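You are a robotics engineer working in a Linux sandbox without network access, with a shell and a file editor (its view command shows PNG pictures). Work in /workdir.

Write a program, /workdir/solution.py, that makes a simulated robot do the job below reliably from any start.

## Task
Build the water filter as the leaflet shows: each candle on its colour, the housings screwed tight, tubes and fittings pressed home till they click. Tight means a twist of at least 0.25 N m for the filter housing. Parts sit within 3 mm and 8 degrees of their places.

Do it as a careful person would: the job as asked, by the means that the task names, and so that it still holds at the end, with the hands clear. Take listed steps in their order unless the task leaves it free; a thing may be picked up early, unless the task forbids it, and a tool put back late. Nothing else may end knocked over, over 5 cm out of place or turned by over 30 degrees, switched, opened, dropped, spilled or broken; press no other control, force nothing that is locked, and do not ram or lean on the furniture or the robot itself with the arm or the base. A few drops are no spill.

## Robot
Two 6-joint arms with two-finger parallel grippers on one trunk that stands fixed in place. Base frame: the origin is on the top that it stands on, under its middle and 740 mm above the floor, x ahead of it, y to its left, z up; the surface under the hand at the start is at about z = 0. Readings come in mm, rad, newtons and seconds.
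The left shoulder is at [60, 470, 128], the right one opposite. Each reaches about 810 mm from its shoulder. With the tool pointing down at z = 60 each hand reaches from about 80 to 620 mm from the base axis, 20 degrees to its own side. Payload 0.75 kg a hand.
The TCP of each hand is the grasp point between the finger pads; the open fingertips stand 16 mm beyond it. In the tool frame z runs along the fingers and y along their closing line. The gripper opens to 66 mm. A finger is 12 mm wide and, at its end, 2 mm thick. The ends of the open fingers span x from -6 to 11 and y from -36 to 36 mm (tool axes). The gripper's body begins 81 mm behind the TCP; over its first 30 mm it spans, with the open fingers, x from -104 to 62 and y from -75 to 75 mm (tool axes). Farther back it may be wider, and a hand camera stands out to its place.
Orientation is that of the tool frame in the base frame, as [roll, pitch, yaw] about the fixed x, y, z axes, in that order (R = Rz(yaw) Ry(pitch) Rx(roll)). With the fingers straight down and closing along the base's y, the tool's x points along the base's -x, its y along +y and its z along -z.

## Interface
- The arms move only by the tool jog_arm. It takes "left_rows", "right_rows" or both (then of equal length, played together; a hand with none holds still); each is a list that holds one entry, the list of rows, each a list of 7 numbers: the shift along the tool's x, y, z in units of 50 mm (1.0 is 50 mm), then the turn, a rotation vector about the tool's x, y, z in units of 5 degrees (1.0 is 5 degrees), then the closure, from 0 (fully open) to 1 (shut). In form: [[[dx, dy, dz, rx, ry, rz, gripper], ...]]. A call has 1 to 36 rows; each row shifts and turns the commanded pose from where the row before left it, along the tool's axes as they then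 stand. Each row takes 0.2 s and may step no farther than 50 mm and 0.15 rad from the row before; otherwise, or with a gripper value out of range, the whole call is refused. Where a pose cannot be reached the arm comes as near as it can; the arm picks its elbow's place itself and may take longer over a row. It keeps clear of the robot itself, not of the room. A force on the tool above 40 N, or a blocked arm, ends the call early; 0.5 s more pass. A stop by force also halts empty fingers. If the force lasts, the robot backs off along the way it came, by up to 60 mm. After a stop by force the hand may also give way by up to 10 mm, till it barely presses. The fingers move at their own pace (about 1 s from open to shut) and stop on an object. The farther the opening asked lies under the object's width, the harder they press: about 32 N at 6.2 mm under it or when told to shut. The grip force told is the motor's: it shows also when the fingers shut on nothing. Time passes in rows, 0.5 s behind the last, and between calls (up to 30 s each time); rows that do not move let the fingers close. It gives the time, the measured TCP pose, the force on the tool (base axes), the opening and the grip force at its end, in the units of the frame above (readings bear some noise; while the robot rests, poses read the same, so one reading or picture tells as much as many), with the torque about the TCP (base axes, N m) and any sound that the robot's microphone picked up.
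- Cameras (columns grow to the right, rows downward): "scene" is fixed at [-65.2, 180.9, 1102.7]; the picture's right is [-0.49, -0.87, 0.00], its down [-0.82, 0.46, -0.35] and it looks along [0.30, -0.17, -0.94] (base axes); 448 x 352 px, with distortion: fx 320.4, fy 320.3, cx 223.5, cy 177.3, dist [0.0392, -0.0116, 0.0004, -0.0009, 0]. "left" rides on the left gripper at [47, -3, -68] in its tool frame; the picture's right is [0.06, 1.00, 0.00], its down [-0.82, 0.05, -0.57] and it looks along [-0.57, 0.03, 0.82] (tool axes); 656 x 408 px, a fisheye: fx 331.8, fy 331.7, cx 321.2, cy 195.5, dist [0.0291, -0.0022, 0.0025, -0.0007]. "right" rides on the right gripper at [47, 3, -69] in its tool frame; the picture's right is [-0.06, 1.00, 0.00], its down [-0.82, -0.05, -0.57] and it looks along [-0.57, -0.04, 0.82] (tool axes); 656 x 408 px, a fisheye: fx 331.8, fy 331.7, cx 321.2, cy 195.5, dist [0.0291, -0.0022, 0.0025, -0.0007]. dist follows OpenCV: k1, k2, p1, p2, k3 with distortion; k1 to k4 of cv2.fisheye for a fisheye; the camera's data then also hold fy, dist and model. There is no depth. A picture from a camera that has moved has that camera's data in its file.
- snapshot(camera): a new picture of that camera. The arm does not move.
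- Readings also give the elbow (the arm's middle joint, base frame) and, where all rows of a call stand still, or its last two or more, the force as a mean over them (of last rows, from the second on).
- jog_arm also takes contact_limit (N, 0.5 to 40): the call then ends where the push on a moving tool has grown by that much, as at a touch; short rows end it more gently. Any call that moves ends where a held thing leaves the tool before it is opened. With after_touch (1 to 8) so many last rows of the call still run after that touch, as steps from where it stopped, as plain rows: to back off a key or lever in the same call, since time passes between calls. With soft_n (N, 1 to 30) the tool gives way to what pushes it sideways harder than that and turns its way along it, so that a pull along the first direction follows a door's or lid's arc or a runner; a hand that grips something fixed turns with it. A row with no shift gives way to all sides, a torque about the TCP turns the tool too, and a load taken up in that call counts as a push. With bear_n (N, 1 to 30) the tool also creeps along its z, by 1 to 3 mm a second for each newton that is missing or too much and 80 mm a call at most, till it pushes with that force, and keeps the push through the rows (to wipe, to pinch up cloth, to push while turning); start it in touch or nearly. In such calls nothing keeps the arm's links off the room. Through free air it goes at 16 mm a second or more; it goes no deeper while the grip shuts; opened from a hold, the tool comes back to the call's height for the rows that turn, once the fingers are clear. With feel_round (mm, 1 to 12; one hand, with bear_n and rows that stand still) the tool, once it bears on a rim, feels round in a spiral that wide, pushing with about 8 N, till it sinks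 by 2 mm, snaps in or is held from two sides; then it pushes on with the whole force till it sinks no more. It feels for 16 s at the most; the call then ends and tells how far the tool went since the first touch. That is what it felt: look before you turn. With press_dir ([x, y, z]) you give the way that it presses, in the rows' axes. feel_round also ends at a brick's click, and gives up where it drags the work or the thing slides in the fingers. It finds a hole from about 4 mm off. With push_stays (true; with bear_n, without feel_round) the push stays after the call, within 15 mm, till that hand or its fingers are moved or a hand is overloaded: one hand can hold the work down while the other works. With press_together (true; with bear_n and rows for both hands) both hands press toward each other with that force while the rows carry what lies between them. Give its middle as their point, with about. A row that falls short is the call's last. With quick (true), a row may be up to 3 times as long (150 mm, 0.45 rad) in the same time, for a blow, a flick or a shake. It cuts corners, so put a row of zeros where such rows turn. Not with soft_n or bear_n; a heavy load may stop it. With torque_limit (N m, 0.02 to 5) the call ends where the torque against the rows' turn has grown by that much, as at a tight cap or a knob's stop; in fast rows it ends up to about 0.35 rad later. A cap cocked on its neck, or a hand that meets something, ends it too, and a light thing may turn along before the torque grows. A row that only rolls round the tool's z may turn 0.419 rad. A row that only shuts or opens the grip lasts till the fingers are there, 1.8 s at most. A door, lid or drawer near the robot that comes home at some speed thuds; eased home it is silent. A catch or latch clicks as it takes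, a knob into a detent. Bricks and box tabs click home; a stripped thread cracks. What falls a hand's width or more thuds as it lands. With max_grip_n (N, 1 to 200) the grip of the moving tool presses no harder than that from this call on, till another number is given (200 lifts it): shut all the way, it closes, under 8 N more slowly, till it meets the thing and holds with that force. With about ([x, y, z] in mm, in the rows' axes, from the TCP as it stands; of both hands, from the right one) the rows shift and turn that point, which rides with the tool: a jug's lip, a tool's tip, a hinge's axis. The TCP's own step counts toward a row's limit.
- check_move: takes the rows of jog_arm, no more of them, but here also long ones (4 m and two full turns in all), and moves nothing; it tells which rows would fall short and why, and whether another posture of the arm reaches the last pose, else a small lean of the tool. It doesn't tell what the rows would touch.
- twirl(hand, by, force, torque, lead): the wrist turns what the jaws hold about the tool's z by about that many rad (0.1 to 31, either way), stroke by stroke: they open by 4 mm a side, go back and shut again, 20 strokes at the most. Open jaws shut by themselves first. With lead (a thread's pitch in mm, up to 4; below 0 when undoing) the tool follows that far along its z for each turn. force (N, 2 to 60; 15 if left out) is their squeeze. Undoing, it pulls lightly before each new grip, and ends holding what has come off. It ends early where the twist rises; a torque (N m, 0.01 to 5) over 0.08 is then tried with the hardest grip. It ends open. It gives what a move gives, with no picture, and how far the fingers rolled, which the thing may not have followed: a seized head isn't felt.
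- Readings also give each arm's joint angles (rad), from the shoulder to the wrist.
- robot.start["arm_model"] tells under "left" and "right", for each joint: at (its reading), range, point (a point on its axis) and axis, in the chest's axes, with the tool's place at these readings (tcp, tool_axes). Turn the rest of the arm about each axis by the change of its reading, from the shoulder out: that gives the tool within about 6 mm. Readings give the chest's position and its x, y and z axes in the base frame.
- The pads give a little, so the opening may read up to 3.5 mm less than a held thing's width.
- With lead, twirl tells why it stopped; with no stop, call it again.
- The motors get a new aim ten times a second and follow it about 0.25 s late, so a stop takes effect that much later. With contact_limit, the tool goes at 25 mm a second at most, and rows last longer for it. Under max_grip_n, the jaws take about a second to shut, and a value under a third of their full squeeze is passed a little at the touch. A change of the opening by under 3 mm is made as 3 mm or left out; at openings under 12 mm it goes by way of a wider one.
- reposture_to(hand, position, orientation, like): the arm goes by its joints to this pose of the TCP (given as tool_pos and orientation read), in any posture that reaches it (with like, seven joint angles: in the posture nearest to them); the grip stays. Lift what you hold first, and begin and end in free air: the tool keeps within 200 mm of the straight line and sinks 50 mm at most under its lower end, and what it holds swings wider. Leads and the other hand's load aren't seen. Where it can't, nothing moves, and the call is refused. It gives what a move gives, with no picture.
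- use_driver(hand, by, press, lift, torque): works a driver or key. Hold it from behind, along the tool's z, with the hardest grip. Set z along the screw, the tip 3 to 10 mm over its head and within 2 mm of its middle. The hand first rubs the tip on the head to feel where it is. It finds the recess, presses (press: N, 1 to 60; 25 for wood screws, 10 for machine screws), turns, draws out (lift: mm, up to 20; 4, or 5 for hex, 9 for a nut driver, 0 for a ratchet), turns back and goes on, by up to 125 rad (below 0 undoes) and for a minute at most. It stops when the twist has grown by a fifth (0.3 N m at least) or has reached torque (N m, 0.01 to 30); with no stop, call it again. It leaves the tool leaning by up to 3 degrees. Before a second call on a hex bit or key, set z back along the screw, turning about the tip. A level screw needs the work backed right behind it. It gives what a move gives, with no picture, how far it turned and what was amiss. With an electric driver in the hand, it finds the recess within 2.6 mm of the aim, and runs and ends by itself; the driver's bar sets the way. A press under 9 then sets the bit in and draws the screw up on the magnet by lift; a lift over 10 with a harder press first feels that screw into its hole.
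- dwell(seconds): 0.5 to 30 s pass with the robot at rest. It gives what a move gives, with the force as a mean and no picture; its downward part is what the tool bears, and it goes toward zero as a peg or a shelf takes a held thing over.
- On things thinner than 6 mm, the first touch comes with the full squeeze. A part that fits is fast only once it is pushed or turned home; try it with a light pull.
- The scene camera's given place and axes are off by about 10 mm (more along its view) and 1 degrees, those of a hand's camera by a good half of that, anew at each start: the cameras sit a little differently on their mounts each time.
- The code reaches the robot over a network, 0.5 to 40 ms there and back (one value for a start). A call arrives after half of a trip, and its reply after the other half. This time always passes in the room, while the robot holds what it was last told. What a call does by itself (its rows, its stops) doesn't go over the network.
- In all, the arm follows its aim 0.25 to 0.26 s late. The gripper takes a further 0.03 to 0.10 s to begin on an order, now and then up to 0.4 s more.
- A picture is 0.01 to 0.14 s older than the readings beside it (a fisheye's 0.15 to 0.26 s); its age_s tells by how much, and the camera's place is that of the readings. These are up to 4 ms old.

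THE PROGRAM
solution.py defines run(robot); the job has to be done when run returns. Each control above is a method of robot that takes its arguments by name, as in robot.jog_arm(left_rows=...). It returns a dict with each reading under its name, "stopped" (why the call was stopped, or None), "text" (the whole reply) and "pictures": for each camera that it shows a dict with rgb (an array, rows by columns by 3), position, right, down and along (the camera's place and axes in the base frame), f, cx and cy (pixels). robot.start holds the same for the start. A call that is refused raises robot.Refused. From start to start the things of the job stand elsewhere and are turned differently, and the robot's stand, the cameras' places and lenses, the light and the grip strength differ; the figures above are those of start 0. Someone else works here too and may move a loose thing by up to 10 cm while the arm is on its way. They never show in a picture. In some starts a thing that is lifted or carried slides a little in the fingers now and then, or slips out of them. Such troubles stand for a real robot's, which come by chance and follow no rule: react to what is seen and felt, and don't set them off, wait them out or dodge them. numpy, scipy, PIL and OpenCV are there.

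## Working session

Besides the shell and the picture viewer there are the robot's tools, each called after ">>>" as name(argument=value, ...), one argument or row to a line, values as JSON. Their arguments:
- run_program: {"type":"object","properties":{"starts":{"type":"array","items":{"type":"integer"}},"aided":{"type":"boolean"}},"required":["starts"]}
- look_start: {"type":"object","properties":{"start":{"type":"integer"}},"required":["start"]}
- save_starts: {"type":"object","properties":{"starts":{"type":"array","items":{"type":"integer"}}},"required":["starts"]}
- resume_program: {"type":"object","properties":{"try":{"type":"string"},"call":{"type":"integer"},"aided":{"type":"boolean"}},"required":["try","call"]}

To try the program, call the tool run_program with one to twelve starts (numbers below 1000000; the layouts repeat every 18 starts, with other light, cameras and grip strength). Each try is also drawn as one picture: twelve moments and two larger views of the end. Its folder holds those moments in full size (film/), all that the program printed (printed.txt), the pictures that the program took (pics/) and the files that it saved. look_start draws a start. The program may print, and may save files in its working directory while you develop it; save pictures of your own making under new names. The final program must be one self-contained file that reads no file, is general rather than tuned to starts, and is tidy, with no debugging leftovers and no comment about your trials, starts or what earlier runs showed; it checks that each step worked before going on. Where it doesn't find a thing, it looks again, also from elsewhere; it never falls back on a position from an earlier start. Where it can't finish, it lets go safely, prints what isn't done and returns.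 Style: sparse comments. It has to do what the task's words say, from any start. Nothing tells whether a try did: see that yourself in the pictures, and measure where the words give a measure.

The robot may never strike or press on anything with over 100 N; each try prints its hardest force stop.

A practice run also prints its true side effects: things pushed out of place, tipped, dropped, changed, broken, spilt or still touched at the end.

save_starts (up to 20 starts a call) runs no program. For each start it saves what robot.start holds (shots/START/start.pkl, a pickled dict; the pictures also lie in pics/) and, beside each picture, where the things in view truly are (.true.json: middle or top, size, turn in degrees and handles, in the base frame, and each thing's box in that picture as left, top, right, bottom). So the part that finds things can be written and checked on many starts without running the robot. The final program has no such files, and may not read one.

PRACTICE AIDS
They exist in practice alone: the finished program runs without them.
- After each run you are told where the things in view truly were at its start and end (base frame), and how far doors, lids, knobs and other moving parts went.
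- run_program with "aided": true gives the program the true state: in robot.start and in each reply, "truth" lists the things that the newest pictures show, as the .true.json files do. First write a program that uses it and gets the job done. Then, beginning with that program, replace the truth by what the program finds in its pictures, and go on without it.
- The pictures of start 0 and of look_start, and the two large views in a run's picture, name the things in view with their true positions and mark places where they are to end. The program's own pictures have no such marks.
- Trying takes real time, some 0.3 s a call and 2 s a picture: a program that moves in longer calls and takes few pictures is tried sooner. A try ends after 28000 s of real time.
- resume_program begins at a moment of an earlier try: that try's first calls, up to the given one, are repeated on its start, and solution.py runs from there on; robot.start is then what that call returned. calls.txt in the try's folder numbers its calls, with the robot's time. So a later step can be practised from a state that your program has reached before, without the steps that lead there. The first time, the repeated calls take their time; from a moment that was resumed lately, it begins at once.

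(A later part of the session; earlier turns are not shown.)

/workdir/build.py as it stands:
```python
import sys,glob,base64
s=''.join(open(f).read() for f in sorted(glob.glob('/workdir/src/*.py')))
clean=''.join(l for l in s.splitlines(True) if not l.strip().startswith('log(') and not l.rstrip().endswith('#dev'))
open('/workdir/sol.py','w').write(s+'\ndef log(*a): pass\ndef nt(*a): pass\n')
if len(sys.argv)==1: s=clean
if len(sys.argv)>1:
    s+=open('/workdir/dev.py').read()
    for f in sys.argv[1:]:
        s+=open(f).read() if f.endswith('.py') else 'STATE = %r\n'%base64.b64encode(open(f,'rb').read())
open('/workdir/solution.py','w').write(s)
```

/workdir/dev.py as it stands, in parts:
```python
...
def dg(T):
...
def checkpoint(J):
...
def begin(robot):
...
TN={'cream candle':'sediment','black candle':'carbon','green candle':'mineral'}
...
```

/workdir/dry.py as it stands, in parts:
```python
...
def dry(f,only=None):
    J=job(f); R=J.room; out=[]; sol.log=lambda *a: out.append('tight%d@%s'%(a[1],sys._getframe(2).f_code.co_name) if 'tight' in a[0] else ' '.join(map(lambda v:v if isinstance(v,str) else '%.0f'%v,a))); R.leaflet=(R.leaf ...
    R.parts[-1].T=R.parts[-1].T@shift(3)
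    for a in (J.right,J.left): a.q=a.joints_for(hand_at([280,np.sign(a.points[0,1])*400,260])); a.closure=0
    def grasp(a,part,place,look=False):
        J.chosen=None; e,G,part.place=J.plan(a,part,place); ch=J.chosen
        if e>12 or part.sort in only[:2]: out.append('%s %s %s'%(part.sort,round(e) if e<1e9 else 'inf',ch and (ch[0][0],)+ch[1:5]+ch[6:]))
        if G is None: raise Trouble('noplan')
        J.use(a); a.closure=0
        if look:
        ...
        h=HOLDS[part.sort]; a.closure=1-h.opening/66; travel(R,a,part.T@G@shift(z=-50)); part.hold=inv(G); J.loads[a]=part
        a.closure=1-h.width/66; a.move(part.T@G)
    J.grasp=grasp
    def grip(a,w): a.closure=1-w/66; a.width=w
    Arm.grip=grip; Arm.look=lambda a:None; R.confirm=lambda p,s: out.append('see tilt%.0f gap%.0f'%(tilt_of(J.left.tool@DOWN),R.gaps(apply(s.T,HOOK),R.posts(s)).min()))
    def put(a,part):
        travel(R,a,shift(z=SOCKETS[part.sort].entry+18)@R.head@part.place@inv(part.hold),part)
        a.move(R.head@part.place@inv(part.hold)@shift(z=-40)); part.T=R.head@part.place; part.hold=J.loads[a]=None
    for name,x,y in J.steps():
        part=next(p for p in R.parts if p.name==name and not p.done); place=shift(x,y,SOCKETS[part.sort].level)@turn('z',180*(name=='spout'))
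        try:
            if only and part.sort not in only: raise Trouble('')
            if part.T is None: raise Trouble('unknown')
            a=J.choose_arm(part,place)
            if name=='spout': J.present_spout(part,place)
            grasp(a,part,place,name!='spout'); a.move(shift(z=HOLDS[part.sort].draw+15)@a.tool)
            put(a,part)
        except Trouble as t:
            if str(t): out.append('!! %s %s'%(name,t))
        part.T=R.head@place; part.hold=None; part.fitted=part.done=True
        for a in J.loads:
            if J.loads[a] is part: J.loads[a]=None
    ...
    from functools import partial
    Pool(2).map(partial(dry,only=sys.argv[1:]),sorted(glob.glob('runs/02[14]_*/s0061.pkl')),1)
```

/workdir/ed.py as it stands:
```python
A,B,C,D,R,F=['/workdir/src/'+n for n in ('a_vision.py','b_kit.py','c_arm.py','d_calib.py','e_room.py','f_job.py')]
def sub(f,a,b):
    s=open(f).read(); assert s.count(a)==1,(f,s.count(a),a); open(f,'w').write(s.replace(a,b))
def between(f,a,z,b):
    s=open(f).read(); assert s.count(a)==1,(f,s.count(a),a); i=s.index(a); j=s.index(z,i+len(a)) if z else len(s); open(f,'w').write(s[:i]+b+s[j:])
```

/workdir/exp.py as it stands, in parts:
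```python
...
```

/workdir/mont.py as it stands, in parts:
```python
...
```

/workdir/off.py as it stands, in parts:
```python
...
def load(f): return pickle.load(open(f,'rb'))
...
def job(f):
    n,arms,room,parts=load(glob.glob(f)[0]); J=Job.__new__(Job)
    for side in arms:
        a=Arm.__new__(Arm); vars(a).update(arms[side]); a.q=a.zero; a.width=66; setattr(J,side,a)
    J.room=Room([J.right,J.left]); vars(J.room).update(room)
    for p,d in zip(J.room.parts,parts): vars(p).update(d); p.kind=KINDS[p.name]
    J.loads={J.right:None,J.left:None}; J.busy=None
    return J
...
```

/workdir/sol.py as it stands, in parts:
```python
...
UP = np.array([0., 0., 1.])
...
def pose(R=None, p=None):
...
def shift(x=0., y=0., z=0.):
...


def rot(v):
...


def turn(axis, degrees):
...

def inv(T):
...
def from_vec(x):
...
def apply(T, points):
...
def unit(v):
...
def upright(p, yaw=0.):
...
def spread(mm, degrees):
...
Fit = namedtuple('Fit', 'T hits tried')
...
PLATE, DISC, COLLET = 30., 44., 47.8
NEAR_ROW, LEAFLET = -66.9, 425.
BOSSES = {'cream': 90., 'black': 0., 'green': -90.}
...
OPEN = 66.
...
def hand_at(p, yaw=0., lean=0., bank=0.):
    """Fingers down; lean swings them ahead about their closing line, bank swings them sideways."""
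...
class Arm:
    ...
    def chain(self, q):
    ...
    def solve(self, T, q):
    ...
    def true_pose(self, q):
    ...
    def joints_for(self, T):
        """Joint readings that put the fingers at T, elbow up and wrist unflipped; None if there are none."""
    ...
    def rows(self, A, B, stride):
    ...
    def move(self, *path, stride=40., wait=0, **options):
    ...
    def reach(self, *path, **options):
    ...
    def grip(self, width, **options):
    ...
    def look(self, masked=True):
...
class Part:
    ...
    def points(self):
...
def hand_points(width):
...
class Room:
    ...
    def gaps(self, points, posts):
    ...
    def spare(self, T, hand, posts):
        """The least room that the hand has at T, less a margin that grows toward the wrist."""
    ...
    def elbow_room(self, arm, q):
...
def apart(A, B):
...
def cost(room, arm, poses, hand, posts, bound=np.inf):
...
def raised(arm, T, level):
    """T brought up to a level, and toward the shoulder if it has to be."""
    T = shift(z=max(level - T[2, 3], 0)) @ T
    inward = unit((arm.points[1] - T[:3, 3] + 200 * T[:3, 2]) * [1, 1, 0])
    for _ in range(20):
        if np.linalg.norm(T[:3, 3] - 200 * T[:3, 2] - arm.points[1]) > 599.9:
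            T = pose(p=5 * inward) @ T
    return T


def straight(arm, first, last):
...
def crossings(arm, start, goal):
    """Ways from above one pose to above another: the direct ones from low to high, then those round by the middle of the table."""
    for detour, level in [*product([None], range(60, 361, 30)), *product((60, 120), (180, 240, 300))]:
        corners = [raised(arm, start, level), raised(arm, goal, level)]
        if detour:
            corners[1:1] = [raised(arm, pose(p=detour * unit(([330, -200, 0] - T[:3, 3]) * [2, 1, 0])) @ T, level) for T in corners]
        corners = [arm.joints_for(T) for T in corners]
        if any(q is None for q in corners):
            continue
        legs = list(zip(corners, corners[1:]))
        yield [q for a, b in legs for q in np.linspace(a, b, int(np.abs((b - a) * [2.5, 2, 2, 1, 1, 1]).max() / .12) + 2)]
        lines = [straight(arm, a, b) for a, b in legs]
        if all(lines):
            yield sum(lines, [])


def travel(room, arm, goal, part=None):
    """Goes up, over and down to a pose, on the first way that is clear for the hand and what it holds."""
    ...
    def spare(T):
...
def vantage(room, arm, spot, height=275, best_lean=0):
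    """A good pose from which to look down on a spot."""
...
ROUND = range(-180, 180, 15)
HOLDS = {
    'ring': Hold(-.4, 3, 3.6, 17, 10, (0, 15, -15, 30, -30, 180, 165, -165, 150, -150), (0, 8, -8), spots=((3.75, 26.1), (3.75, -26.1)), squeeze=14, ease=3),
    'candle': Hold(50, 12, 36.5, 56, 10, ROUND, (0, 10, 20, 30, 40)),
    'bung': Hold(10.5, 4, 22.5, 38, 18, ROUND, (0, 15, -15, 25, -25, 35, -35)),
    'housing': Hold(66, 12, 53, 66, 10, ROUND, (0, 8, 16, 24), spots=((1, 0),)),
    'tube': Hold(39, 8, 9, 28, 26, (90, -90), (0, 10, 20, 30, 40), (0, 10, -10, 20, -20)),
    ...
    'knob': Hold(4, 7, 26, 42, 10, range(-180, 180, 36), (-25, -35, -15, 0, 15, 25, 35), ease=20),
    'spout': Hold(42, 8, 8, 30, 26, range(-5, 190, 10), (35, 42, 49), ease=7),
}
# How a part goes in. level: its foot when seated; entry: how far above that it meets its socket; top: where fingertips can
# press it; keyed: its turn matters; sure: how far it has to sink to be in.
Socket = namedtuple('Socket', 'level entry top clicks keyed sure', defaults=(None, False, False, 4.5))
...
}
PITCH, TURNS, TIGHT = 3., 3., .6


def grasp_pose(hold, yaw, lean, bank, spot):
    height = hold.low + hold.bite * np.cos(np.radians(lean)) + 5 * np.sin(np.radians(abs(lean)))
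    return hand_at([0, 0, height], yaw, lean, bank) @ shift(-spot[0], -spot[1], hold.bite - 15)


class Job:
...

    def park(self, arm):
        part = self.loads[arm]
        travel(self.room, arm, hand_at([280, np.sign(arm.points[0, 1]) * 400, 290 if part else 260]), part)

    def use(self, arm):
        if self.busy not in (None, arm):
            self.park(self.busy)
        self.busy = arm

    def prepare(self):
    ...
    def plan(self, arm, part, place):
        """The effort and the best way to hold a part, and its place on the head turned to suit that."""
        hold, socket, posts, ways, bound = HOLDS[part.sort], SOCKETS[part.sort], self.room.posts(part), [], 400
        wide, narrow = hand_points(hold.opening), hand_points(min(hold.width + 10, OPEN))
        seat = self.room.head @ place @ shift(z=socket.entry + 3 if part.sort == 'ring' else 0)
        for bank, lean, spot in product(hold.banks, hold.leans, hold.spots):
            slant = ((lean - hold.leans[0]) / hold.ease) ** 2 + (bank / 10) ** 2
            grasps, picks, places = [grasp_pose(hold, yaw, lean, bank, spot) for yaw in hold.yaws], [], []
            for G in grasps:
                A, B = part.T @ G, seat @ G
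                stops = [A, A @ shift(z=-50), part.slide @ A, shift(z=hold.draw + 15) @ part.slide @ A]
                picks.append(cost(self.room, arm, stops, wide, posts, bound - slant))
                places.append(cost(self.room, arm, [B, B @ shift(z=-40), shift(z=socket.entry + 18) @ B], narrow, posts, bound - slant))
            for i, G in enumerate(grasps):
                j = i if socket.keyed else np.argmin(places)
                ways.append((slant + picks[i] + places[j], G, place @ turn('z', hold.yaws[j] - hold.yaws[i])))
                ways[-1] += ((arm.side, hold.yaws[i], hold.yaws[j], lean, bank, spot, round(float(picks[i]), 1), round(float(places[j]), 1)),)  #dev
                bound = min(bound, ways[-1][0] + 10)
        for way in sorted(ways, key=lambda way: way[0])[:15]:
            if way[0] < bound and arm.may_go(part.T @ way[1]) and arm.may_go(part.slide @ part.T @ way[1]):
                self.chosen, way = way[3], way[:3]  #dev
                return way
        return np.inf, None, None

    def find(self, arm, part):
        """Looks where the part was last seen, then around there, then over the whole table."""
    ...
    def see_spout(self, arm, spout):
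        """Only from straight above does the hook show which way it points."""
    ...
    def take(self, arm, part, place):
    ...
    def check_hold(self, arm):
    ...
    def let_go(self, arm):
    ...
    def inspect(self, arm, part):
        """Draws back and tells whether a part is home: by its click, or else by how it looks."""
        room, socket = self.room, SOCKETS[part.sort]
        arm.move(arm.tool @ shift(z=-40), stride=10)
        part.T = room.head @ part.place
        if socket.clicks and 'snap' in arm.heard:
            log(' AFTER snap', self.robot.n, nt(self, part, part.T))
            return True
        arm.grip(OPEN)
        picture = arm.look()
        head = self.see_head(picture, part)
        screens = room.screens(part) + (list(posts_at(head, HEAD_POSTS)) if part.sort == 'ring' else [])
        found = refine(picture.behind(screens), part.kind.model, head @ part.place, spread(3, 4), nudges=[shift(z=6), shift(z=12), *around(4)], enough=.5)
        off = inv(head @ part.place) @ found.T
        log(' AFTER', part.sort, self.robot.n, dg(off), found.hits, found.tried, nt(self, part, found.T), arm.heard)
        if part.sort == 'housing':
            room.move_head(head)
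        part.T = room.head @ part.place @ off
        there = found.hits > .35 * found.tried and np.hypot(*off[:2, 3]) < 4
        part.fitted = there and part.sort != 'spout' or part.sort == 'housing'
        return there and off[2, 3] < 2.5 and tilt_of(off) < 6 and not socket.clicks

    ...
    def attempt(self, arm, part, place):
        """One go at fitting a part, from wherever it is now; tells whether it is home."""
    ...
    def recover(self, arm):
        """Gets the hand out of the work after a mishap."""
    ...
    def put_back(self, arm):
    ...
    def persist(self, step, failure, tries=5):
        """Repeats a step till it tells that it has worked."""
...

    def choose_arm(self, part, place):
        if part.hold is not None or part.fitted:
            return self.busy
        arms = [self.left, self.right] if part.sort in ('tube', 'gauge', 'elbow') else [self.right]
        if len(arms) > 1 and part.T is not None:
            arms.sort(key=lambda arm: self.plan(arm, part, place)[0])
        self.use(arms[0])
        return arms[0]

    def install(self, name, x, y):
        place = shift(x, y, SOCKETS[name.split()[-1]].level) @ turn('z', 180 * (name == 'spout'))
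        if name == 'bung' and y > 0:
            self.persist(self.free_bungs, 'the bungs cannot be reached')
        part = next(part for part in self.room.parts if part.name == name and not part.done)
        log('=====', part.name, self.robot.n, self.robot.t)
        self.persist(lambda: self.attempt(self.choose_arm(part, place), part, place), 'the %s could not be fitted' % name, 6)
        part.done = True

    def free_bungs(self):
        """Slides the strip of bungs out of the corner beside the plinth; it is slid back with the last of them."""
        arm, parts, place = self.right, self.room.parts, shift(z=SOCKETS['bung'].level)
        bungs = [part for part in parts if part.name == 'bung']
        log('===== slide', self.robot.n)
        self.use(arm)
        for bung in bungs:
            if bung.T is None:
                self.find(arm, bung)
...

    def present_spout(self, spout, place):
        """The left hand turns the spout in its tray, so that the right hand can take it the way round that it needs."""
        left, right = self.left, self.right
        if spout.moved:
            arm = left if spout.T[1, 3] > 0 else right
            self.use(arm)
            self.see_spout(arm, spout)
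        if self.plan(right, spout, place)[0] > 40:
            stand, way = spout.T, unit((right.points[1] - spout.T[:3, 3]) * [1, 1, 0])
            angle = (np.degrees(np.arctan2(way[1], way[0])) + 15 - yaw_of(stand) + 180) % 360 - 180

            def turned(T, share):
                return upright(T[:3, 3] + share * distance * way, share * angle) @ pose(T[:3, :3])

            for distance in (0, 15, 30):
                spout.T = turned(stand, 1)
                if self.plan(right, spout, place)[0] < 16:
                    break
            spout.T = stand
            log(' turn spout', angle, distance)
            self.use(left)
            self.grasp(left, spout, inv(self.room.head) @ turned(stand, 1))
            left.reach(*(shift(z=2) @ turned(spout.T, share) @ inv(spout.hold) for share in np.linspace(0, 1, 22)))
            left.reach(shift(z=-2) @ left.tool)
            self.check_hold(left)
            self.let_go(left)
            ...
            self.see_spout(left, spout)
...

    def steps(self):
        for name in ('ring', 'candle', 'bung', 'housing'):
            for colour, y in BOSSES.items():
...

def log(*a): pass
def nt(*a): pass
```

```bash
cd /workdir && cat > /tmp/e.py <<'EOF'
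from ed import *
sub(F,"range(-5, 190, 10), (35, 42, 49), ease=7)","(-15, -5, -25), (42, 49), ease=7)")
between(F,"# press it; keyed:","PITCH, TURNS",'''# press it; turns: those at which it fits; sure: how far it has to sink to be in.
Socket = namedtuple('Socket', 'level entry top clicks turns sure', defaults=(None, False, ROUND, 4.5))
SOCKETS = {
    'ring': Socket(30.8, 14),
    'candle': Socket(DISC, 12, (0, 11, 75)),
    'bung': Socket(109.8, 9, (0, 0, 18), sure=2),
    'housing': Socket(32.7, 95),
    'tube': Socket(29, 19, (0, 0, 53.5), True, (0, 180)),
    'gauge': Socket(29, 19, (0, 0, 43), True, (0,)),
    'elbow': Socket(29, 19, (0, 0, 41), True, (0,)),
    'knob': Socket(35.5, 11, (0, 0, 19), True),
    'spout': Socket(29, 19, None, True, (0,)),
}
''')
between(F,"            grasps, picks, places = ","        for way in sorted(",'''            places = {}
            for yaw in hold.yaws:
                G = grasp_pose(hold, yaw, lean, bank, spot)
                A = part.T @ G
                stops = [A, A @ shift(z=-50), part.slide @ A, shift(z=hold.draw + 15) @ part.slide @ A]
                effort = slant + cost(self.room, arm, stops, wide, posts, bound - slant)
                choices = ROUND if socket.turns is ROUND else [(yaw + angle) % 360 for angle in socket.turns]
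                for there in set(choices) - set(places):
                    B = seat @ turn('z', there - yaw) @ G
                    places[there] = cost(self.room, arm, [B, B @ shift(z=-40), shift(z=socket.entry + 18) @ B], narrow, posts, bound - slant)
                there = min(choices, key=places.get)
                ways.append((effort + places[there], G, place @ turn('z', there - yaw)))
                ways[-1] += ((arm.side, yaw, there, lean, bank, spot, round(float(effort - slant), 1), round(float(places[there]), 1)),)  #dev
                bound = min(bound, ways[-1][0] + 10)
''')
between(F,"        if self.plan(right, spout, place)[0] > 40:","    def steps(",'''        stand, way, efforts = spout.T, unit((right.points[1] - spout.T[:3, 3]) * [1, 1, 0]), {}

        def turned(T, angle, distance):
            return upright(T[:3, 3] + distance * way, angle) @ pose(T[:3, :3])

        for angle, distance in product((0, 25, 45, 65), (0, 15, 30)) if stand[1, 3] > 0 else [(0, 0)]:
            spout.T = turned(stand, angle, distance)
            efforts[angle, distance] = self.plan(right, spout, place)[0] + angle / 15 + distance / 3 + 6 * (angle + distance > 0)
        spout.T, change = stand, np.array(min(efforts, key=efforts.get))
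        log(' turn spout', *change)
        if change.any():
            self.use(left)
            self.grasp(left, spout, inv(self.room.head) @ turned(stand, *change))
            left.reach(*(shift(z=2) @ turned(spout.T, *share * change) @ inv(spout.hold) for share in np.linspace(0, 1, 15)))
            left.reach(shift(z=-2) @ left.tool)
            self.check_hold(left)
            self.let_go(left)
            left.reach(left.tool @ shift(z=-45), stride=10)
            self.see_spout(left, spout)
        self.use(right)

''')
EOF
python3 /tmp/e.py && python3 build.py exp.py; export OMP_NUM_THREADS=1; time python3 dry.py spout knob
```

```text
12  turn spout 45 0|spout 7 (l,-25,335,42,0,3.6,3.9)|see tilt0 gap107|spout 7 (r,-25,335,42,0,1.9,5.4)|knob 3 (r,0,15,0,0,0.0,1.8)
3  turn spout 65 0|spout 9 (l,-15,345,42,0,3.0,5.7)|see tilt0 gap159|spout 7 (r,-25,335,42,0,1.8,5.5)|knob 39 (r,-108,60,35,0,20.0,9.7)|tight-2@grasp
5  turn spout 65 15|spout 14 (l,-5,355,42,0,4.5,9.5)|see tilt15 gap170|spout 15 (r,-25,335,49,0,9.0,5.1)|knob 5 (r,72,15,0,0,1.7,1.8)
0  turn spout 65 0|spout 11 (l,-5,355,42,0,3.6,6.9)|see tilt0 gap156|spout 10 (r,-25,335,42,0,4.4,5.2)|knob 4 (r,-36,15,0,0,0.5,1.9)
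10  turn spout 45 15|spout 11 (l,-15,345,42,0,3.0,7.5)|see tilt15 gap121|spout 16 (r,-15,345,49,0,9.1,6.4)|knob 4 (r,72,165,-25,0,0.8,2.9)|!! knob there is no clear way for the right arm
1  turn spout 65 0|spout 8 (l,-15,345,42,0,3.6,4.1)|see tilt0 gap123|spout 7 (r,-25,335,42,0,1.7,5.6)|knob 4 (r,72,150,-25,0,0.9,3.5)|tight-2@grasp
11  turn spout 65 0|spout 12 (l,-15,345,42,0,5.1,6.6)|see tilt0 gap76|spout 9 (r,-25,335,42,0,3.6,5.6)|knob 4 (r,72,150,-25,0,0.9,3.6)|tight-2@grasp
13  turn spout 65 0|spout 18 (l,-15,345,42,0,5.2,12.6)|tight-8@see_spout|see tilt15 gap125|spout 9 (r,-25,335,42,0,3.2,5.8)|knob 4 (r,72,150,-25,0,0.9,3.5)|tight-2@grasp
2  turn spout 45 0|spout 11 (l,-25,335,42,0,6.8,3.7)|see tilt0 gap87|spout 10 (r,-25,335,42,0,4.3,5.4)|knob 4 (r,36,150,-25,0,0.4,3.5)|tight-2@grasp
14  turn spout 45 0|spout 6 (l,-15,345,42,0,2.8,3.5)|see tilt0 gap98|spout 8 (r,-25,335,42,0,2.3,5.2)|knob 3 (r,36,165,-25,0,0.4,2.9)|tight-2@grasp|tight-1@put
4  turn spout 65 0|spout 11 (l,-15,345,42,0,3.8,7.5)|see tilt0 gap128|spout 9 (r,-25,335,42,0,3.7,5.6)|knob 3 (r,0,15,0,0,0.0,1.8)
6  turn spout 0 0|spout 16 (r,-5,355,49,0,5.7,9.3)|!! spout there is no clear way for the right arm|knob 4 (r,36,15,0,0,0.5,1.8)
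7  turn spout 65 0|spout 19 (l,-25,335,42,0,9.8,9.0)|tight-1@see_spout|see tilt15 gap126|spout 10 (r,-25,335,42,0,4.2,5.3)|!! knob unknown
8  turn spout 45 0|spout 7 (l,-25,335,42,0,3.4,3.8)|see tilt0 gap138|spout 7 (r,-25,335,42,0,1.5,5.7)|knob 3 (r,0,15,0,0,0.1,1.8)
9  turn spout 65 0|spout 11 (l,-5,355,42,0,3.3,8.1)|see tilt0 gap146|spout 9 (r,-25,335,42,0,3.4,5.4)|knob 4 (r,0,15,0,0,0.2,1.8)|tight-3@grasp
real	0m28.540s
user	0m49.806s
sys	0m0.063s
```

```bash
cd /workdir && export OMP_NUM_THREADS=1 && cat > t1.py <<'EOF'
from dry import *
import dry as D
tr=sol.travel
def travel2(room,arm,goal,part=None):
    start=arm.tool; q0=arm.q; msgs=[]; old=sol.log; sol.log=lambda *a: msgs.append(a)
    try: tr(room,arm,goal,part)
    except Trouble: msgs.append('fail')
    sol.log=old
    if msgs:
        posts,hand=room.posts(part),hand_points(max(arm.width,66*(1-arm.closure)))
        print(msgs,arm.side,part and part.name,'from',start[:3,3].round(),q0.round(1),'to',goal[:3,3].round(),arm.joints_for(goal) if arm.joints_for(goal) is None else arm.joints_for(goal).round(1))
        for k,over in enumerate(crossings(arm,start,goal)):
            Ts=[arm.true_pose(q) for q in over]; sp=[room.spare(T,hand,posts) for T in Ts]; i=np.argmin(sp)
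            if k%5==0: print('   z%.0f spare %.0f at %d/%d'%(Ts[0][2,3],sp[i],i,len(sp)),hand[room.gaps(apply(Ts[i],hand),posts).argmin()].round(),'elbow %.0f'%min(room.elbow_room(arm,q) for q in over), 'up',np.round([room.spare(T,hand,posts) for T in np.linspace(start,Ts[0],5)]), 'load %.0f'%min(room.gaps(apply(T@part.hold,part.points()),posts).min() for T in Ts) if part else '')
sol.travel=D.travel=travel2
for s in (10,6,13): dry(f'runs/024_start{s}/s0061.pkl',['spout','knob'])
EOF
python3 t1.py
```

```text
['fail'] right None from [ 359. -331.  114.] [ 0.2  0.5  1.5  0.5  1.9 -2.8] to [ 293. -526.  225.] [-0.2 -0.6  2.1  0.1  1.4  0.1]
   z114 spare -5 at 5/25 [-5. 34.  5.] elbow 71 up [12. 12. 12. 12. 12.] 
   z120 spare -9 at 5/29 [-15.  36. -22.] elbow 71 up [12. 12. 12. 12. 12.] 
   z180 spare -5 at 6/38 [14. 45. -8.] elbow 71 up [12. 12. 13. 12.  8.] 
10  turn spout 45 15|spout 11 (l,-15,345,42,0,3.0,7.5)|see tilt15 gap121|spout 16 (r,-15,345,49,0,9.1,6.4)|knob 4 (r,72,165,-25,0,0.8,2.9)
['fail'] right spout from [275.  56. 104.] [ 1.5  0.8  1.  -0.9  1.4  1.7] to [ 316. -316.  124.] [ 0.4  0.4  1.6  0.3  1.9 -2.8]
   z104 spare -27 at 12/39 [ 30.  32. -55.] elbow 43 up [50. 50. 50. 50. 50.] load -20
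   z120 spare -27 at 37/46 [ 9. -4. 15.] elbow 43 up [50. 52. 53. 55. 57.] load -25
   z180 spare -2 at 26/49 [-10.  16.  -8.] elbow 43 up [50. 59. 72. 73. 73.] load -16
6  turn spout 0 0|spout 16 (r,-5,355,49,0,5.7,9.3)|knob 4 (r,36,15,0,0,0.5,1.8)
[(' tight way', np.float64(-8.052640977093585))] left None from [428.  48.  98.] [ 1.1  0.9  0.8 -0.7  1.7  2. ] to [329. 175. 270.] [ 0.9 -0.1  1.6 -0.1  1.4  0.3]
   z98 spare -6 at 4/18 [ 2. 35. -8.] elbow 193 up [13. 13. 13. 13. 13.] 
   z120 spare -6 at 3/19 [ 3. 34.  5.] elbow 192 up [13. 12. 11. 10.  9.] 
   z210 spare 24 at 0/15 [ 9. 33. 15.] elbow 190 up [13.  6. -3. -2. 24.] 
   z270 spare 78 at 4/16 [  9. -35.  15.] elbow 190 up [13. -0.  2. 41. 83.] 
   z360 spare 170 at 4/13 [  9. -35.  15.] elbow 187 up [ 13.  -4.  42. 108. 175.] 
   z240 spare 53 at 0/23 [  9. -33.  15.] elbow 155 up [13.  2. -5. 21. 53.] 
   z240 spare 53 at 0/29 [  9. -33.  15.] elbow 122 up [13.  2. -5. 21. 53.] 
[(' tight way', np.float64(-2.7922559855637985))] right None from [ 325. -349.  118.] [ 0.2  0.2  1.8  0.5  1.7 -2.7] to [ 370. -528.  217.] [-0.2 -0.3  2.   0.   1.2  0.1]
   z118 spare -6 at 4/25 [-15.  51. -22.] elbow 75 up [1. 1. 1. 1. 1.] 
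   z120 spare -7 at 3/29 [-15.  51. -22.] elbow 75 up [ 1.  1.  1.  0. -0.] 
   z210 spare -1 at 0/24 [ 4. 35. 15.] elbow 75 up [ 1. -1. -0. -5. -1.] 
   z270 spare 22 at 26/27 [-20. -77. -75.] elbow 75 up [ 1. -2. -3. 18. 56.] 
   z180 spare -2 at 0/44 [-10.  45.  -8.] elbow 75 up [ 1. -1. -2. -0. -2.] 
13  turn spout 65 0|spout 18 (l,-15,345,42,0,5.2,12.6)|see tilt15 gap125|spout 9 (r,-25,335,42,0,3.2,5.8)|knob 4 (r,72,150,-25,0,0.9,3.5)
```

```bash
cd /workdir && cat > /tmp/e.py <<'EOF'
from ed import *
sub(R,'''"""T brought up to a level, and toward the shoulder if it has to be."""''','''"""T brought up to a level, and toward the shoulder or nearer to upright if it has to be."""''')
sub(R,'''            T = pose(p=5 * inward) @ T
    return T
''','''            T = pose(p=5 * inward) @ T
    leaning = (pose(rot(share * np.cross(T[:3, 2], -UP)) @ T[:3, :3], T[:3, 3]) for share in (0, .2, .4))
    return next((U for U in leaning if arm.joints_for(U) is not None), T)
''')
sub(F,"arm.move(arm.tool @ shift(z=-40), stride=10)","arm.move(arm.tool @ shift(z=-80 if part.sort == 'spout' else -40), stride=10)")
sub(F,"left.reach(left.tool @ shift(z=-45), stride=10)","left.reach(left.tool @ shift(z=-80), stride=10)")
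sub(F," + 6 * (angle + distance > 0)"," + 3 * (angle + distance > 0)")
EOF
python3 /tmp/e.py && python3 build.py exp.py; export OMP_NUM_THREADS=1; sed -i 's/runs\/02\[14\]_\*\/s0061/runs\/02[145]_*\/s0061/' dry.py; time python3 dry.py x y ring candle housing tube gauge elbow spout knob
```

```text
12 elbow 168 (l,-90,270,10,0,164.9,2.4)|tight-1@grasp| turn spout 45 0|see tilt0 gap107
3 elbow 194 (l,-90,270,10,0,187.5,6.1)| turn spout 65 0|see tilt0 gap159|knob 39 (r,-108,60,35,0,20.0,9.7)
5 !! black candle there is no clear way for the right arm|tube 16 (r,90,90,30,-10,7.4,3.0)|elbow 169 (l,-90,270,10,0,166.8,1.9)| turn spout 65 15|spout 14 (l,-5,355,42,0,4.5,9.5)|see tilt15 gap170|spout 15 (r,-25,335,49,0,9.0,5.1)
0 elbow 163 (l,-90,270,10,0,160.0,2.9)| turn spout 65 0|see tilt0 gap156
10 elbow 172 (l,-90,270,10,0,168.1,3.8)| turn spout 45 15|see tilt15 gap121|spout 16 (r,-15,345,49,0,9.1,6.4)
1 elbow 181 (l,-90,270,10,0,178.7,1.8)| turn spout 65 0|see tilt0 gap123
13 !! black candle unknown|!! housing unknown|elbow 193 (l,-90,270,10,0,187.8,4.3)| turn spout 65 0|spout 18 (l,-15,345,42,0,5.2,12.6)|see tilt15 gap125
11 elbow 177 (l,-90,270,10,0,171.3,4.9)| turn spout 65 0|see tilt0 gap76
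14 elbow 281 (l,-90,270,10,0,277.1,3.7)| turn spout 45 0|see tilt0 gap98
2 elbow 166 (l,-90,270,10,0,162.0,3.6)| turn spout 45 0|see tilt0 gap87
4 elbow 166 (l,-90,270,10,0,163.0,2.7)| turn spout 65 0|see tilt0 gap128
6 !! tube unknown|elbow 210 (l,-90,270,0,0,186.7,23.4)| turn spout 45 0|see tilt0 gap91
8 elbow 192 (l,-90,270,10,0,186.0,5.5)| turn spout 45 0|see tilt0 gap138
7 elbow 193 (l,-90,270,10,0,187.2,5.2)| turn spout 65 0|spout 19 (l,-25,335,42,0,9.8,9.0)|see tilt15 gap126|!! knob unknown
9 tube 12 (r,90,90,30,-10,3.0,3.7)|elbow 178 (l,-90,270,30,0,171.9,1.1)| turn spout 65 0|see tilt0 gap146
21 elbow 205 (l,-90,270,40,0,194.8,2.1)| turn spout 45 0|see tilt0 gap163|knob 39 (r,-108,60,35,0,19.9,9.7)
23 !! black candle there is no clear way for the right arm|tube 16 (r,90,90,30,-10,7.4,3.0)|elbow 171 (l,-90,270,10,0,168.6,1.9)| turn spout 65 15|spout 14 (l,-5,355,42,0,4.4,9.6)|see tilt15 gap166|spout 15 (r,-25,335,49,0,9.0,5.1)
24 !! tube unknown|elbow 188 (l,-90,270,0,0,164.2,23.3)| turn spout 45 0|see tilt0 gap91
26 elbow 199 (l,-90,270,10,0,193.4,5.4)| turn spout 45 0|see tilt0 gap137
27 tube 12 (r,90,90,30,-10,3.0,3.7)|elbow 174 (l,-90,270,30,0,168.1,1.1)| turn spout 65 0|see tilt0 gap147
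28 elbow 170 (l,-90,270,10,0,166.0,3.7)| turn spout 45 15|see tilt15 gap121|spout 17 (r,-15,345,49,0,9.1,6.4)
real	5m22.215s
user	8m37.771s
sys	0m0.242s
```

```bash
cd /workdir && cat > /tmp/e.py <<'EOF'
from ed import *
between(F,"    def park(self, arm):","    def use(",'''    def park(self, arm):
        part = self.loads[arm]
        if part:
            travel(self.room, arm, shift(z=SOCKETS[part.sort].entry + 18) @ self.room.head @ part.place @ inv(part.hold), part)
        else:
            travel(self.room, arm, hand_at([280, np.sign(arm.points[0, 1]) * 400, 260]))

''')
between(F,"    def choose_arm(self, part, place):","    def free_bungs(",'''    def choose_arm(self, part, place):
        arms = [self.left, self.right] if part.sort in ('tube', 'gauge', 'elbow') else [self.right]
        arms = [arm for arm in arms if self.loads[arm] is (None if part.hold is None else part)]
        if len(arms) > 1 and part.T is not None:
            arms.sort(key=lambda arm: arm is not self.busy if part.fitted else self.plan(arm, part, place)[0])
        self.use(arms[0])
        return arms[0]

    def install(self, name, place):
        part = next(part for part in self.room.parts if part.name == name and not part.done)
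        log('=====', part.name, self.robot.n, self.robot.t)
        self.persist(lambda: self.attempt(self.choose_arm(part, place), part, place), 'the %s could not be fitted' % name, 6)
        part.done = True

    def clear_way(self, name, place):
        if name == 'bung' and place[1, 3] > 0:
            self.persist(self.free_bungs, 'the bungs cannot be reached')
        if name == 'elbow':
            self.persist(self.fetch_spout, 'the spout cannot be taken')

''')
sub(F,"    def present_spout(self, spout, place):",'''    def fetch_spout(self):
        """The spout stands in the way of the elbow, so it is taken up before its turn."""
        spout, place = self.room.parts[-1], dict(STEPS)['spout']
        log('===== fetch spout', self.robot.n)
        if spout.hold is None:
            self.present_spout(spout, place)
            self.take(self.right, spout, place)
        self.use(self.left)
        return True

    def present_spout(self, spout, place):''')
between(F,"\n    def steps(self):",None,'''
    def finish(self):
        """Puts back whatever is still held and takes both hands clear of the work."""
        for arm in sorted(self.loads, key=lambda arm: arm is not self.busy):
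            for step in (self.recover, self.put_back, self.park):
                try:
                    step(arm)
                except (Trouble, self.robot.Refused) as trouble:
                    print('While clearing away:', trouble)


def run(robot):
    job, left_to_do = Job(robot), list(STEPS)
    try:
        job.prepare()
        while left_to_do:
            job.clear_way(*left_to_do[0])
            job.install(*left_to_do[0])
            left_to_do.pop(0)
        print('The water filter is built.')
    except (Trouble, robot.Refused) as trouble:
        print('Stopped: %s. Not fitted: %s.' % (trouble, ', '.join(name for name, _ in left_to_do)))
    if job.room.head is not None:
        job.finish()
''')
sub(F,'''        part = self.loads[arm]
        self.use(arm)
        home = part.source''','''        part = self.loads[arm]
        if not part:
            return
        home = part.source''')
sub(F,"PITCH, TURNS, TIGHT = 3., 3., .6\n",'''PITCH, TURNS, TIGHT = 3., 3., .6

# The leaflet: each part with its place on the head.
STEPS = [(name, shift(x, y, SOCKETS[name.split()[-1]].level) @ turn('z', 180 * (name == 'spout'))) for name, x, y in [
    *((colour + ' candle' if sort == 'candle' else sort, 0, y) for sort in ('ring', 'candle', 'bung', 'housing') for colour, y in BOSSES.items()),
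    ('tube', NEAR_ROW, -45), ('tube', NEAR_ROW, 45), ('gauge', NEAR_ROW, 120), ('elbow', 0, 147.9), ('spout', 0, -147.9), ('knob', NEAR_ROW, -120)]]
''')
sub('dry.py',"for name,x,y in J.steps():","for name,place in STEPS:")
sub('dry.py',"; place=shift(x,y,SOCKETS[part.sort].level)@turn('z',180*(name=='spout'))","")
between('dry.py',"            a=J.choose_arm","            put(a,part)","""            if name=='elbow': J.fetch_spout()
            a=J.choose_arm(part,place)
            if part.hold is None: grasp(a,part,place,name!='spout'); a.move(shift(z=HOLDS[part.sort].draw+15)@a.tool)
""")
sub('dry.py',"@shift(z=-40)); part.T","@shift(z=-80 if part.sort=='spout' else -40)); part.T")
sub('dry.py',"02[145]","02[14]")
EOF
python3 /tmp/e.py && python3 build.py exp.py; export OMP_NUM_THREADS=1; sed -i '$d' t1.py; echo "dry('runs/021_start5/s0061.pkl',['x','y','candle'])" >> t1.py; python3 t1.py; time python3 dry.py elbow y gauge spout knob
```

```text
['fail'] right black candle from [431.  82.  93.] [ 1.   0.9  0.8  0.1  1.  -0.2] to [ 331. -150.  141.] [ 0.9 -0.   2.  -0.2  0.7  0.5]
   z93 spare 17 at 16/22 [ 9. 20. 15.] elbow 98 up [36. 36. 36. 36. 36.] load -6
   z120 spare 4 at 12/18 [11. 25.  5.] elbow 98 up [36. 41. 47. 51. 56.] load 3
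   z210 spare 87 at 21/24 [ 9. 20. 15.] elbow 84 up [ 36.  54.  73.  96. 113.] load 43
   z270 spare 132 at 9/15 [ 9. 20. 15.] elbow 81 up [ 36.  61.  93. 131. 165.] load 84
   z180 spare 64 at 20/34 [ 9. 20. 15.] elbow 60 up [36. 51. 66. 81. 90.] load 23
   z300 spare 162 at 9/21 [ 9. 20. 15.] elbow 55 up [ 36.  64. 104. 148. 181.] load 114
   z300 spare 162 at 14/31 [ 9. 20. 15.] elbow 46 up [ 36.  64. 104. 148. 181.] load 114
5 multiprocessing.pool.RemoteTraceback: 
"""
Traceback (most recent call last):
  File "/workdir/dry.py", line 32, in dry
    if name=='elbow': J.fetch_spout()
                      ~~~~~~~~~~~~~^^
  File "/workdir/sol.py", line 1621, in fetch_spout
    log('===== fetch spout', self.robot.n)
                             ^^^^^^^^^^
AttributeError: 'Job' object has no attribute 'robot'. Did you mean: 'room'?
"""

The above exception was the direct cause of the following exception:

Traceback (most recent call last):
  File "/workdir/dry.py", line 45, in <module>
    Pool(2).map(partial(dry,only=sys.argv[1:]),sorted(glob.glob('runs/02[14]_*/s0061.pkl')),1)
    ~~~~~~~~~~~^^^^^^^^^^^^^^^^^^^^^^^^^^^^^^^^^^^^^^^^^^^^^^^^^^^^^^^^^^^^^^^^^^^^^^^^^^^^^^^
AttributeError: 'Job' object has no attribute 'robot'

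real	0m28.946s
user	0m49.166s
sys	0m0.077s
```

```bash
cd /workdir && cat > /tmp/e.py <<'EOF'
from ed import *
sub(R,'''        corners = [arm.joints_for(T) for T in corners]
''','''        if apart(corners[0], start) > 12:
            corners[:0] = [raised(arm, start, height) for height in np.linspace(start[2, 3], level, 4)[1:-1]]
        corners = [arm.joints_for(T) for T in corners]
''')
sub('off.py',"J.busy=None","J.busy=None; J.robot=type('R',(),dict(n=0,t=0))")
sub('dry.py',"if 'tight' in a[0] else","if 'tight' in a[0] else '' if '==' in a[0] else")
EOF
python3 /tmp/e.py && python3 build.py exp.py; export OMP_NUM_THREADS=1; python3 t1.py; time python3 dry.py elbow y gauge spout knob
```

```text
5 
12 | turn spout 45 0|see tilt0 gap84|elbow 3 (l,-90,270,10,0,0.1,2.4)
3 | turn spout 65 0|see tilt0 gap81|elbow 5 (l,-90,270,20,0,0.6,2.2)|knob 39 (r,-108,60,35,0,20.0,9.7)
5 | turn spout 65 15|spout 14 (l,-5,355,42,0,4.5,9.5)|see tilt15 gap83|spout 15 (r,-25,335,49,0,9.3,5.1)|elbow 3 (l,-90,270,10,0,0.6,1.9)
0 | turn spout 65 0|see tilt0 gap81|elbow 4 (l,-90,270,20,0,0.8,0.9)
10 | turn spout 45 15|see tilt15 gap83|spout 17 (r,-15,345,49,0,9.5,6.4)|elbow 4 (l,-90,270,20,0,0.5,1.2)
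1 | turn spout 65 0|see tilt0 gap82|elbow 3 (l,-90,270,10,0,0.3,1.8)
11 | turn spout 65 0|see tilt0 gap76|elbow 4 (l,-90,270,20,0,0.7,1.6)
13 | turn spout 65 0|spout 18 (l,-15,345,42,0,5.2,12.6)|see tilt15 gap82|elbow 4 (l,-90,270,20,0,0.9,1.3)
2 | turn spout 45 0|see tilt0 gap83|elbow 3 (l,-90,270,10,0,0.4,1.9)
14 | turn spout 45 0|see tilt0 gap85|elbow 3 (l,-90,270,10,0,0.3,2.3)
4 | turn spout 65 0|see tilt0 gap83|elbow 3 (l,-90,270,20,0,0.6,0.9)
6 | turn spout 45 0|see tilt0 gap84|elbow 3 (l,-90,270,10,0,0.2,2.2)
7 | turn spout 65 0|spout 19 (l,-25,335,42,0,9.8,9.0)|see tilt15 gap81|elbow 5 (l,-90,270,20,0,0.8,1.9)|!! knob unknown
8 | turn spout 45 0|see tilt0 gap85|elbow 4 (l,-90,270,20,0,0.4,2.0)
9 | turn spout 65 0|see tilt0 gap81|elbow 4 (l,-90,270,20,0,1.0,1.2)
real	1m2.324s
user	1m41.553s
sys	0m0.154s
```

```bash
cd /workdir && cat > /tmp/e.py <<'EOF'
from ed import *
sub(F,'''        if spout.moved:
            arm = left if spout.T[1, 3] > 0 else right
            self.use(arm)
            self.see_spout(arm, spout)
''','''        self.use(right if spout.moved and spout.T[1, 3] < 0 else left)
        if spout.moved:
            self.see_spout(self.busy, spout)
        else:
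            self.find(left, next(part for part in self.room.parts if part.name == 'elbow'))
''')
EOF
python3 /tmp/e.py; ls shots; ls runs/025_start21 | grep -v '^[ps][0-9]'; head -c 600 runs/025_start21/printed.txt
```

```text
0
1
10
11
12
13
14
15
16
17
2
3
4
5
6
7
8
9
calls.txt
film
film.png
log.txt
pics
printed.txt
solution.py
```

>>> save_starts(
  starts=[30,32,36],
)

```text
shots/30: start.pkl, pics/000_scene.true.json, pics/000_right.true.json, pics/000_left.true.json
shots/32: start.pkl, pics/000_scene.true.json, pics/000_right.true.json, pics/000_left.true.json
shots/36: start.pkl, pics/000_scene.true.json, pics/000_right.true.json, pics/000_left.true.json
```

```bash
cd /workdir && python3 - <<'EOF'
import pickle
for s in (30,32,36):
    d=pickle.load(open(f'shots/{s}/start.pkl','rb')); print(s,d['pictures']['right']['f'],d['pictures']['right']['cx'],d['pictures']['scene']['f'])
EOF
cat > smoke.py <<'EOF'
import sys,random,collections
from off import *
import sol
random.seed(int(sys.argv[1])); BAD=float(sys.argv[2])
J=job('runs/024_start8/s0061.pkl'); R=J.room; calls=collections.Counter()
class Pic:
    n=0; camera=np.eye(4)
    def behind(s,p): return s
def jog(a,rows,**o):
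    T=a.chain(a.q)[0]; J.robot.n+=1
    for r in rows:
        assert np.linalg.norm(r[:3])<=1 and (np.linalg.norm(r[3:6])*5<=8.6 or abs(r[5])*5<24) and 0<=r[6]<=1,r
        T=T@from_vec(np.array(r[:6])*spread(50,5))
    q=a.solve(T,getattr(a,'want',a.q)); a.q=a.want=q
    p=J.loads[a]; a.width=max(66*(1-rows[-1][6]),HOLDS[p.sort].width if p else 53 if sys._getframe(2).f_code.co_name=='screw' else 0)
    a.force=np.zeros(3); a.torque=np.array([0,0,random.random()]); a.reply={'stopped':'x' if 'torque_limit' in o and random.random()<.5 else None,a.side+'_finger_force':0}
    if sys._getframe(1).f_code.co_name=='bear' and random.random()<.15: a.heard+='snap'
    return a.reply
dr=Arm.drive
def drive(a,goals,*x,**k): a.want=goals[-1]; a.slack=0*a.slack; return dr(a,goals,*x,**k)
sol.PLAY=0*sol.PLAY
Arm.jog=jog; Arm.drive=drive; Arm.look=lambda a:Pic(); Arm.may_go=lambda a,T:True
def refine(p,m,T,*a,**k):
    f=sys._getframe(1).f_code.co_name; calls[f]+=1; m(np.array([60.,20,150]))
    if f=='inspect' and random.random()<.4: T=T@shift(z=5)@turn('x',10)
    return Fit(T,10 if random.random()<BAD else 100,120)
sol.refine=refine; R.update=lambda p:[q for q in R.parts if random.random()>BAD]
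sol.log=lambda *a: print(*a,end=' | ') if 'TROUBLE' in a[0] or '===' in a[0] else None
for a in (J.right,J.left): a.q=a.joints_for(hand_at([280,np.sign(a.points[0,1])*400,260])); a.heard=''
J.prepare=lambda:None; J.robot.Refused=KeyboardInterrupt; sol.Job=lambda r:J
sol.dg=dg; sol.run(J.robot); print(calls)
EOF
python3 build.py; export OMP_NUM_THREADS=1; time (python3 smoke.py 1 .08 & python3 smoke.py 2 .3; wait)
```

```text
30 331.8 321.2 409.8
32 331.8 321.2 346.9
36 331.8 321.2 307.9
===== ring 0 0 |  TROUBLE 2 the ring is not where it was |  TROUBLE 22 the ring is not where it was |  TROUBLE 40 the head is not where it was |  TROUBLE 45 the head is not where it was | Stopped: the ring could not be fitted. Not fitted: ring, ring, ring, cream candle, black candle, green candle, bung, bung, bung, housing, housing, housing, tube, tube, gauge, elbow, spout, knob.
Counter({'track': 7, 'see_head': 7, 'see_hold': 2, 'inspect': 2, 'find_head_again': 2, 'confirm': 1})
===== ring 0 0 |  TROUBLE 2 the ring is not where it was | ===== ring 19 0 |  TROUBLE 42 the head is not where it was | ===== ring 55 0 |  TROUBLE 57 the ring is not where it was | ===== cream candle 101 0 |  TROUBLE 110 the head is not where it was | ===== black candle 132 0 | ===== green candle 166 0 | ===== slide 199 |  TROUBLE 201 the bung is not where it was | ===== slide 204 | ===== bung 211 0 |  TROUBLE 219 the head is not where it was | ===== bung 232 0 | ===== bung 264 0 |  TROUBLE 273 the head is not where it was |  TROUBLE 302 the head is not where it was |  TROUBLE 305 the head is not where it was | Stopped: the bung could not be fitted. Not fitted: bung, housing, housing, housing, tube, tube, gauge, elbow, spout, knob.
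Counter({'see_head': 50, 'track': 25, 'inspect': 21, 'see_hold': 20, 'find_head_again': 6, 'confirm': 1})
real	0m45.217s
user	0m44.403s
sys	0m0.170s
```

```bash
cd /workdir && cat > exp.py <<'EOF'
def drop_test(J,guard):
    import random
    random.seed(int(J.robot.start['pictures']['scene']['f']))
    R=J.room; steps=dict(STEPS)
    def one(name):
        part=next(p for p in R.parts[::-1] if p.name==name and not p.done); place=steps[name]; part.done=True
        log('===== drop',name,J.robot.n)
        arm=J.choose_arm(part,place)
        if name=='spout': J.present_spout(part,place)
        else: J.find(arm,part)
        J.take(arm,part,place)
        dr=arm.drive; share=random.uniform(.15,.85)
        arm.drive=lambda goals,*a,**k: dr(goals[:max(1,int(share*len(goals)))],*a,**k)
        try: travel(R,arm,shift(z=SOCKETS[part.sort].entry+18)@R.head@part.place@inv(part.hold),part)
        finally: del arm.drive
        J.let_go(arm); arm.grip(OPEN); T=part.T; log(' dropped at',dg(T)); part.T=None; J.recover(arm)
        spot=T[:2,3]
        for h,lean in ((275,0),(215,0)):
            V=vantage(R,arm,spot,h,lean)
            if V is None: continue
            travel(R,arm,V); arm.look(); log(' look',J.robot.n,nt(J,part,T))
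            ts=[t for t in J.robot.truth or [] if TN.get(name,name) in t['name']]
            if ts: spot=np.array(min(ts,key=lambda t:np.linalg.norm(np.array(t['centre'][:2])-T[:2,3])-200*(t['tilt']>20))['centre'][:2],float)
    for name in ['ring','ring','bung','bung','knob','cream candle','black candle','green candle','tube','tube','gauge','spout','elbow','housing','housing','housing','ring','bung']: guard(one,name)
def run(robot):
    J=begin(robot); t0=time.time()
    def guard(f,*a):
        try: f(*a)
        except Exception as e:
            log('FAILED',f.__name__,a[:1],e if isinstance(e,Trouble) else traceback.format_exc())
            try:
                arm=J.busy; J.recover(arm); J.put_back(arm)
            except Exception: log(traceback.format_exc())
            return True
    if robot.start['pictures'].get('scene',{}).get('f') in (409.8,346.9,307.9): return drop_test(J,guard)
    ps=J.persist; J.persist=lambda s,f,n=3: ps(s,f,min(n,4))
    n=sum(p.done for p in J.room.parts)
    for k,(name,place) in enumerate(STEPS):
        if k<n or J.robot.n>1300: continue
        guard(J.clear_way,name,place)
        if guard(J.install,name,place):
            p=next(p for p in J.room.parts if p.name==name and not p.done); p.done=True
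            if name=='housing': p.place=place
        checkpoint(J)
    guard(J.finish); log('END',J.robot.n,J.robot.t)
EOF
sed -i 's/^sol.dg=dg; sol.run(J.robot)/for name,place in STEPS[:int(sys.argv[3])]:\n    p=next(p for p in R.parts if p.name==name and not p.done); p.done=p.fitted=True; p.place=place; p.T=R.head@place\ndel sol.STEPS[:int(sys.argv[3])]\nsol.dg=dg; sol.run(J.robot)/' smoke.py;  export OMP_NUM_THREADS=1; time (python3 smoke.py 1 .05 11 & python3 smoke.py 2 .1 14; wait); python3 build.py exp.py
```

```text
===== gauge 0 0 |  TROUBLE 2 the gauge is not where it was | ===== fetch spout 47 | ===== elbow 64 0 | ===== spout 147 0 | ===== knob 217 0 | The water filter is built.
Counter({'see_head': 26, 'track': 23, 'see_hold': 20, 'inspect': 11, 'confirm': 4})
===== housing 0 0 |  TROUBLE 2 the housing is not where it was |  TROUBLE 27 the head is not where it was | ===== tube 63 0 |  TROUBLE 89 the head is not where it was | ===== tube 101 0 | ===== gauge 118 0 |  TROUBLE 195 the head is not where it was | Stopped: the gauge could not be fitted. Not fitted: gauge, elbow, spout, knob.
Counter({'see_head': 23, 'track': 15, 'see_hold': 13, 'inspect': 9, 'find_head_again': 2})
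real	0m25.442s
user	0m38.462s
sys	0m0.133s
```

```bash
cd /workdir; rm -rf src_026; cp -r src src_026
```

```text
(no output)
```

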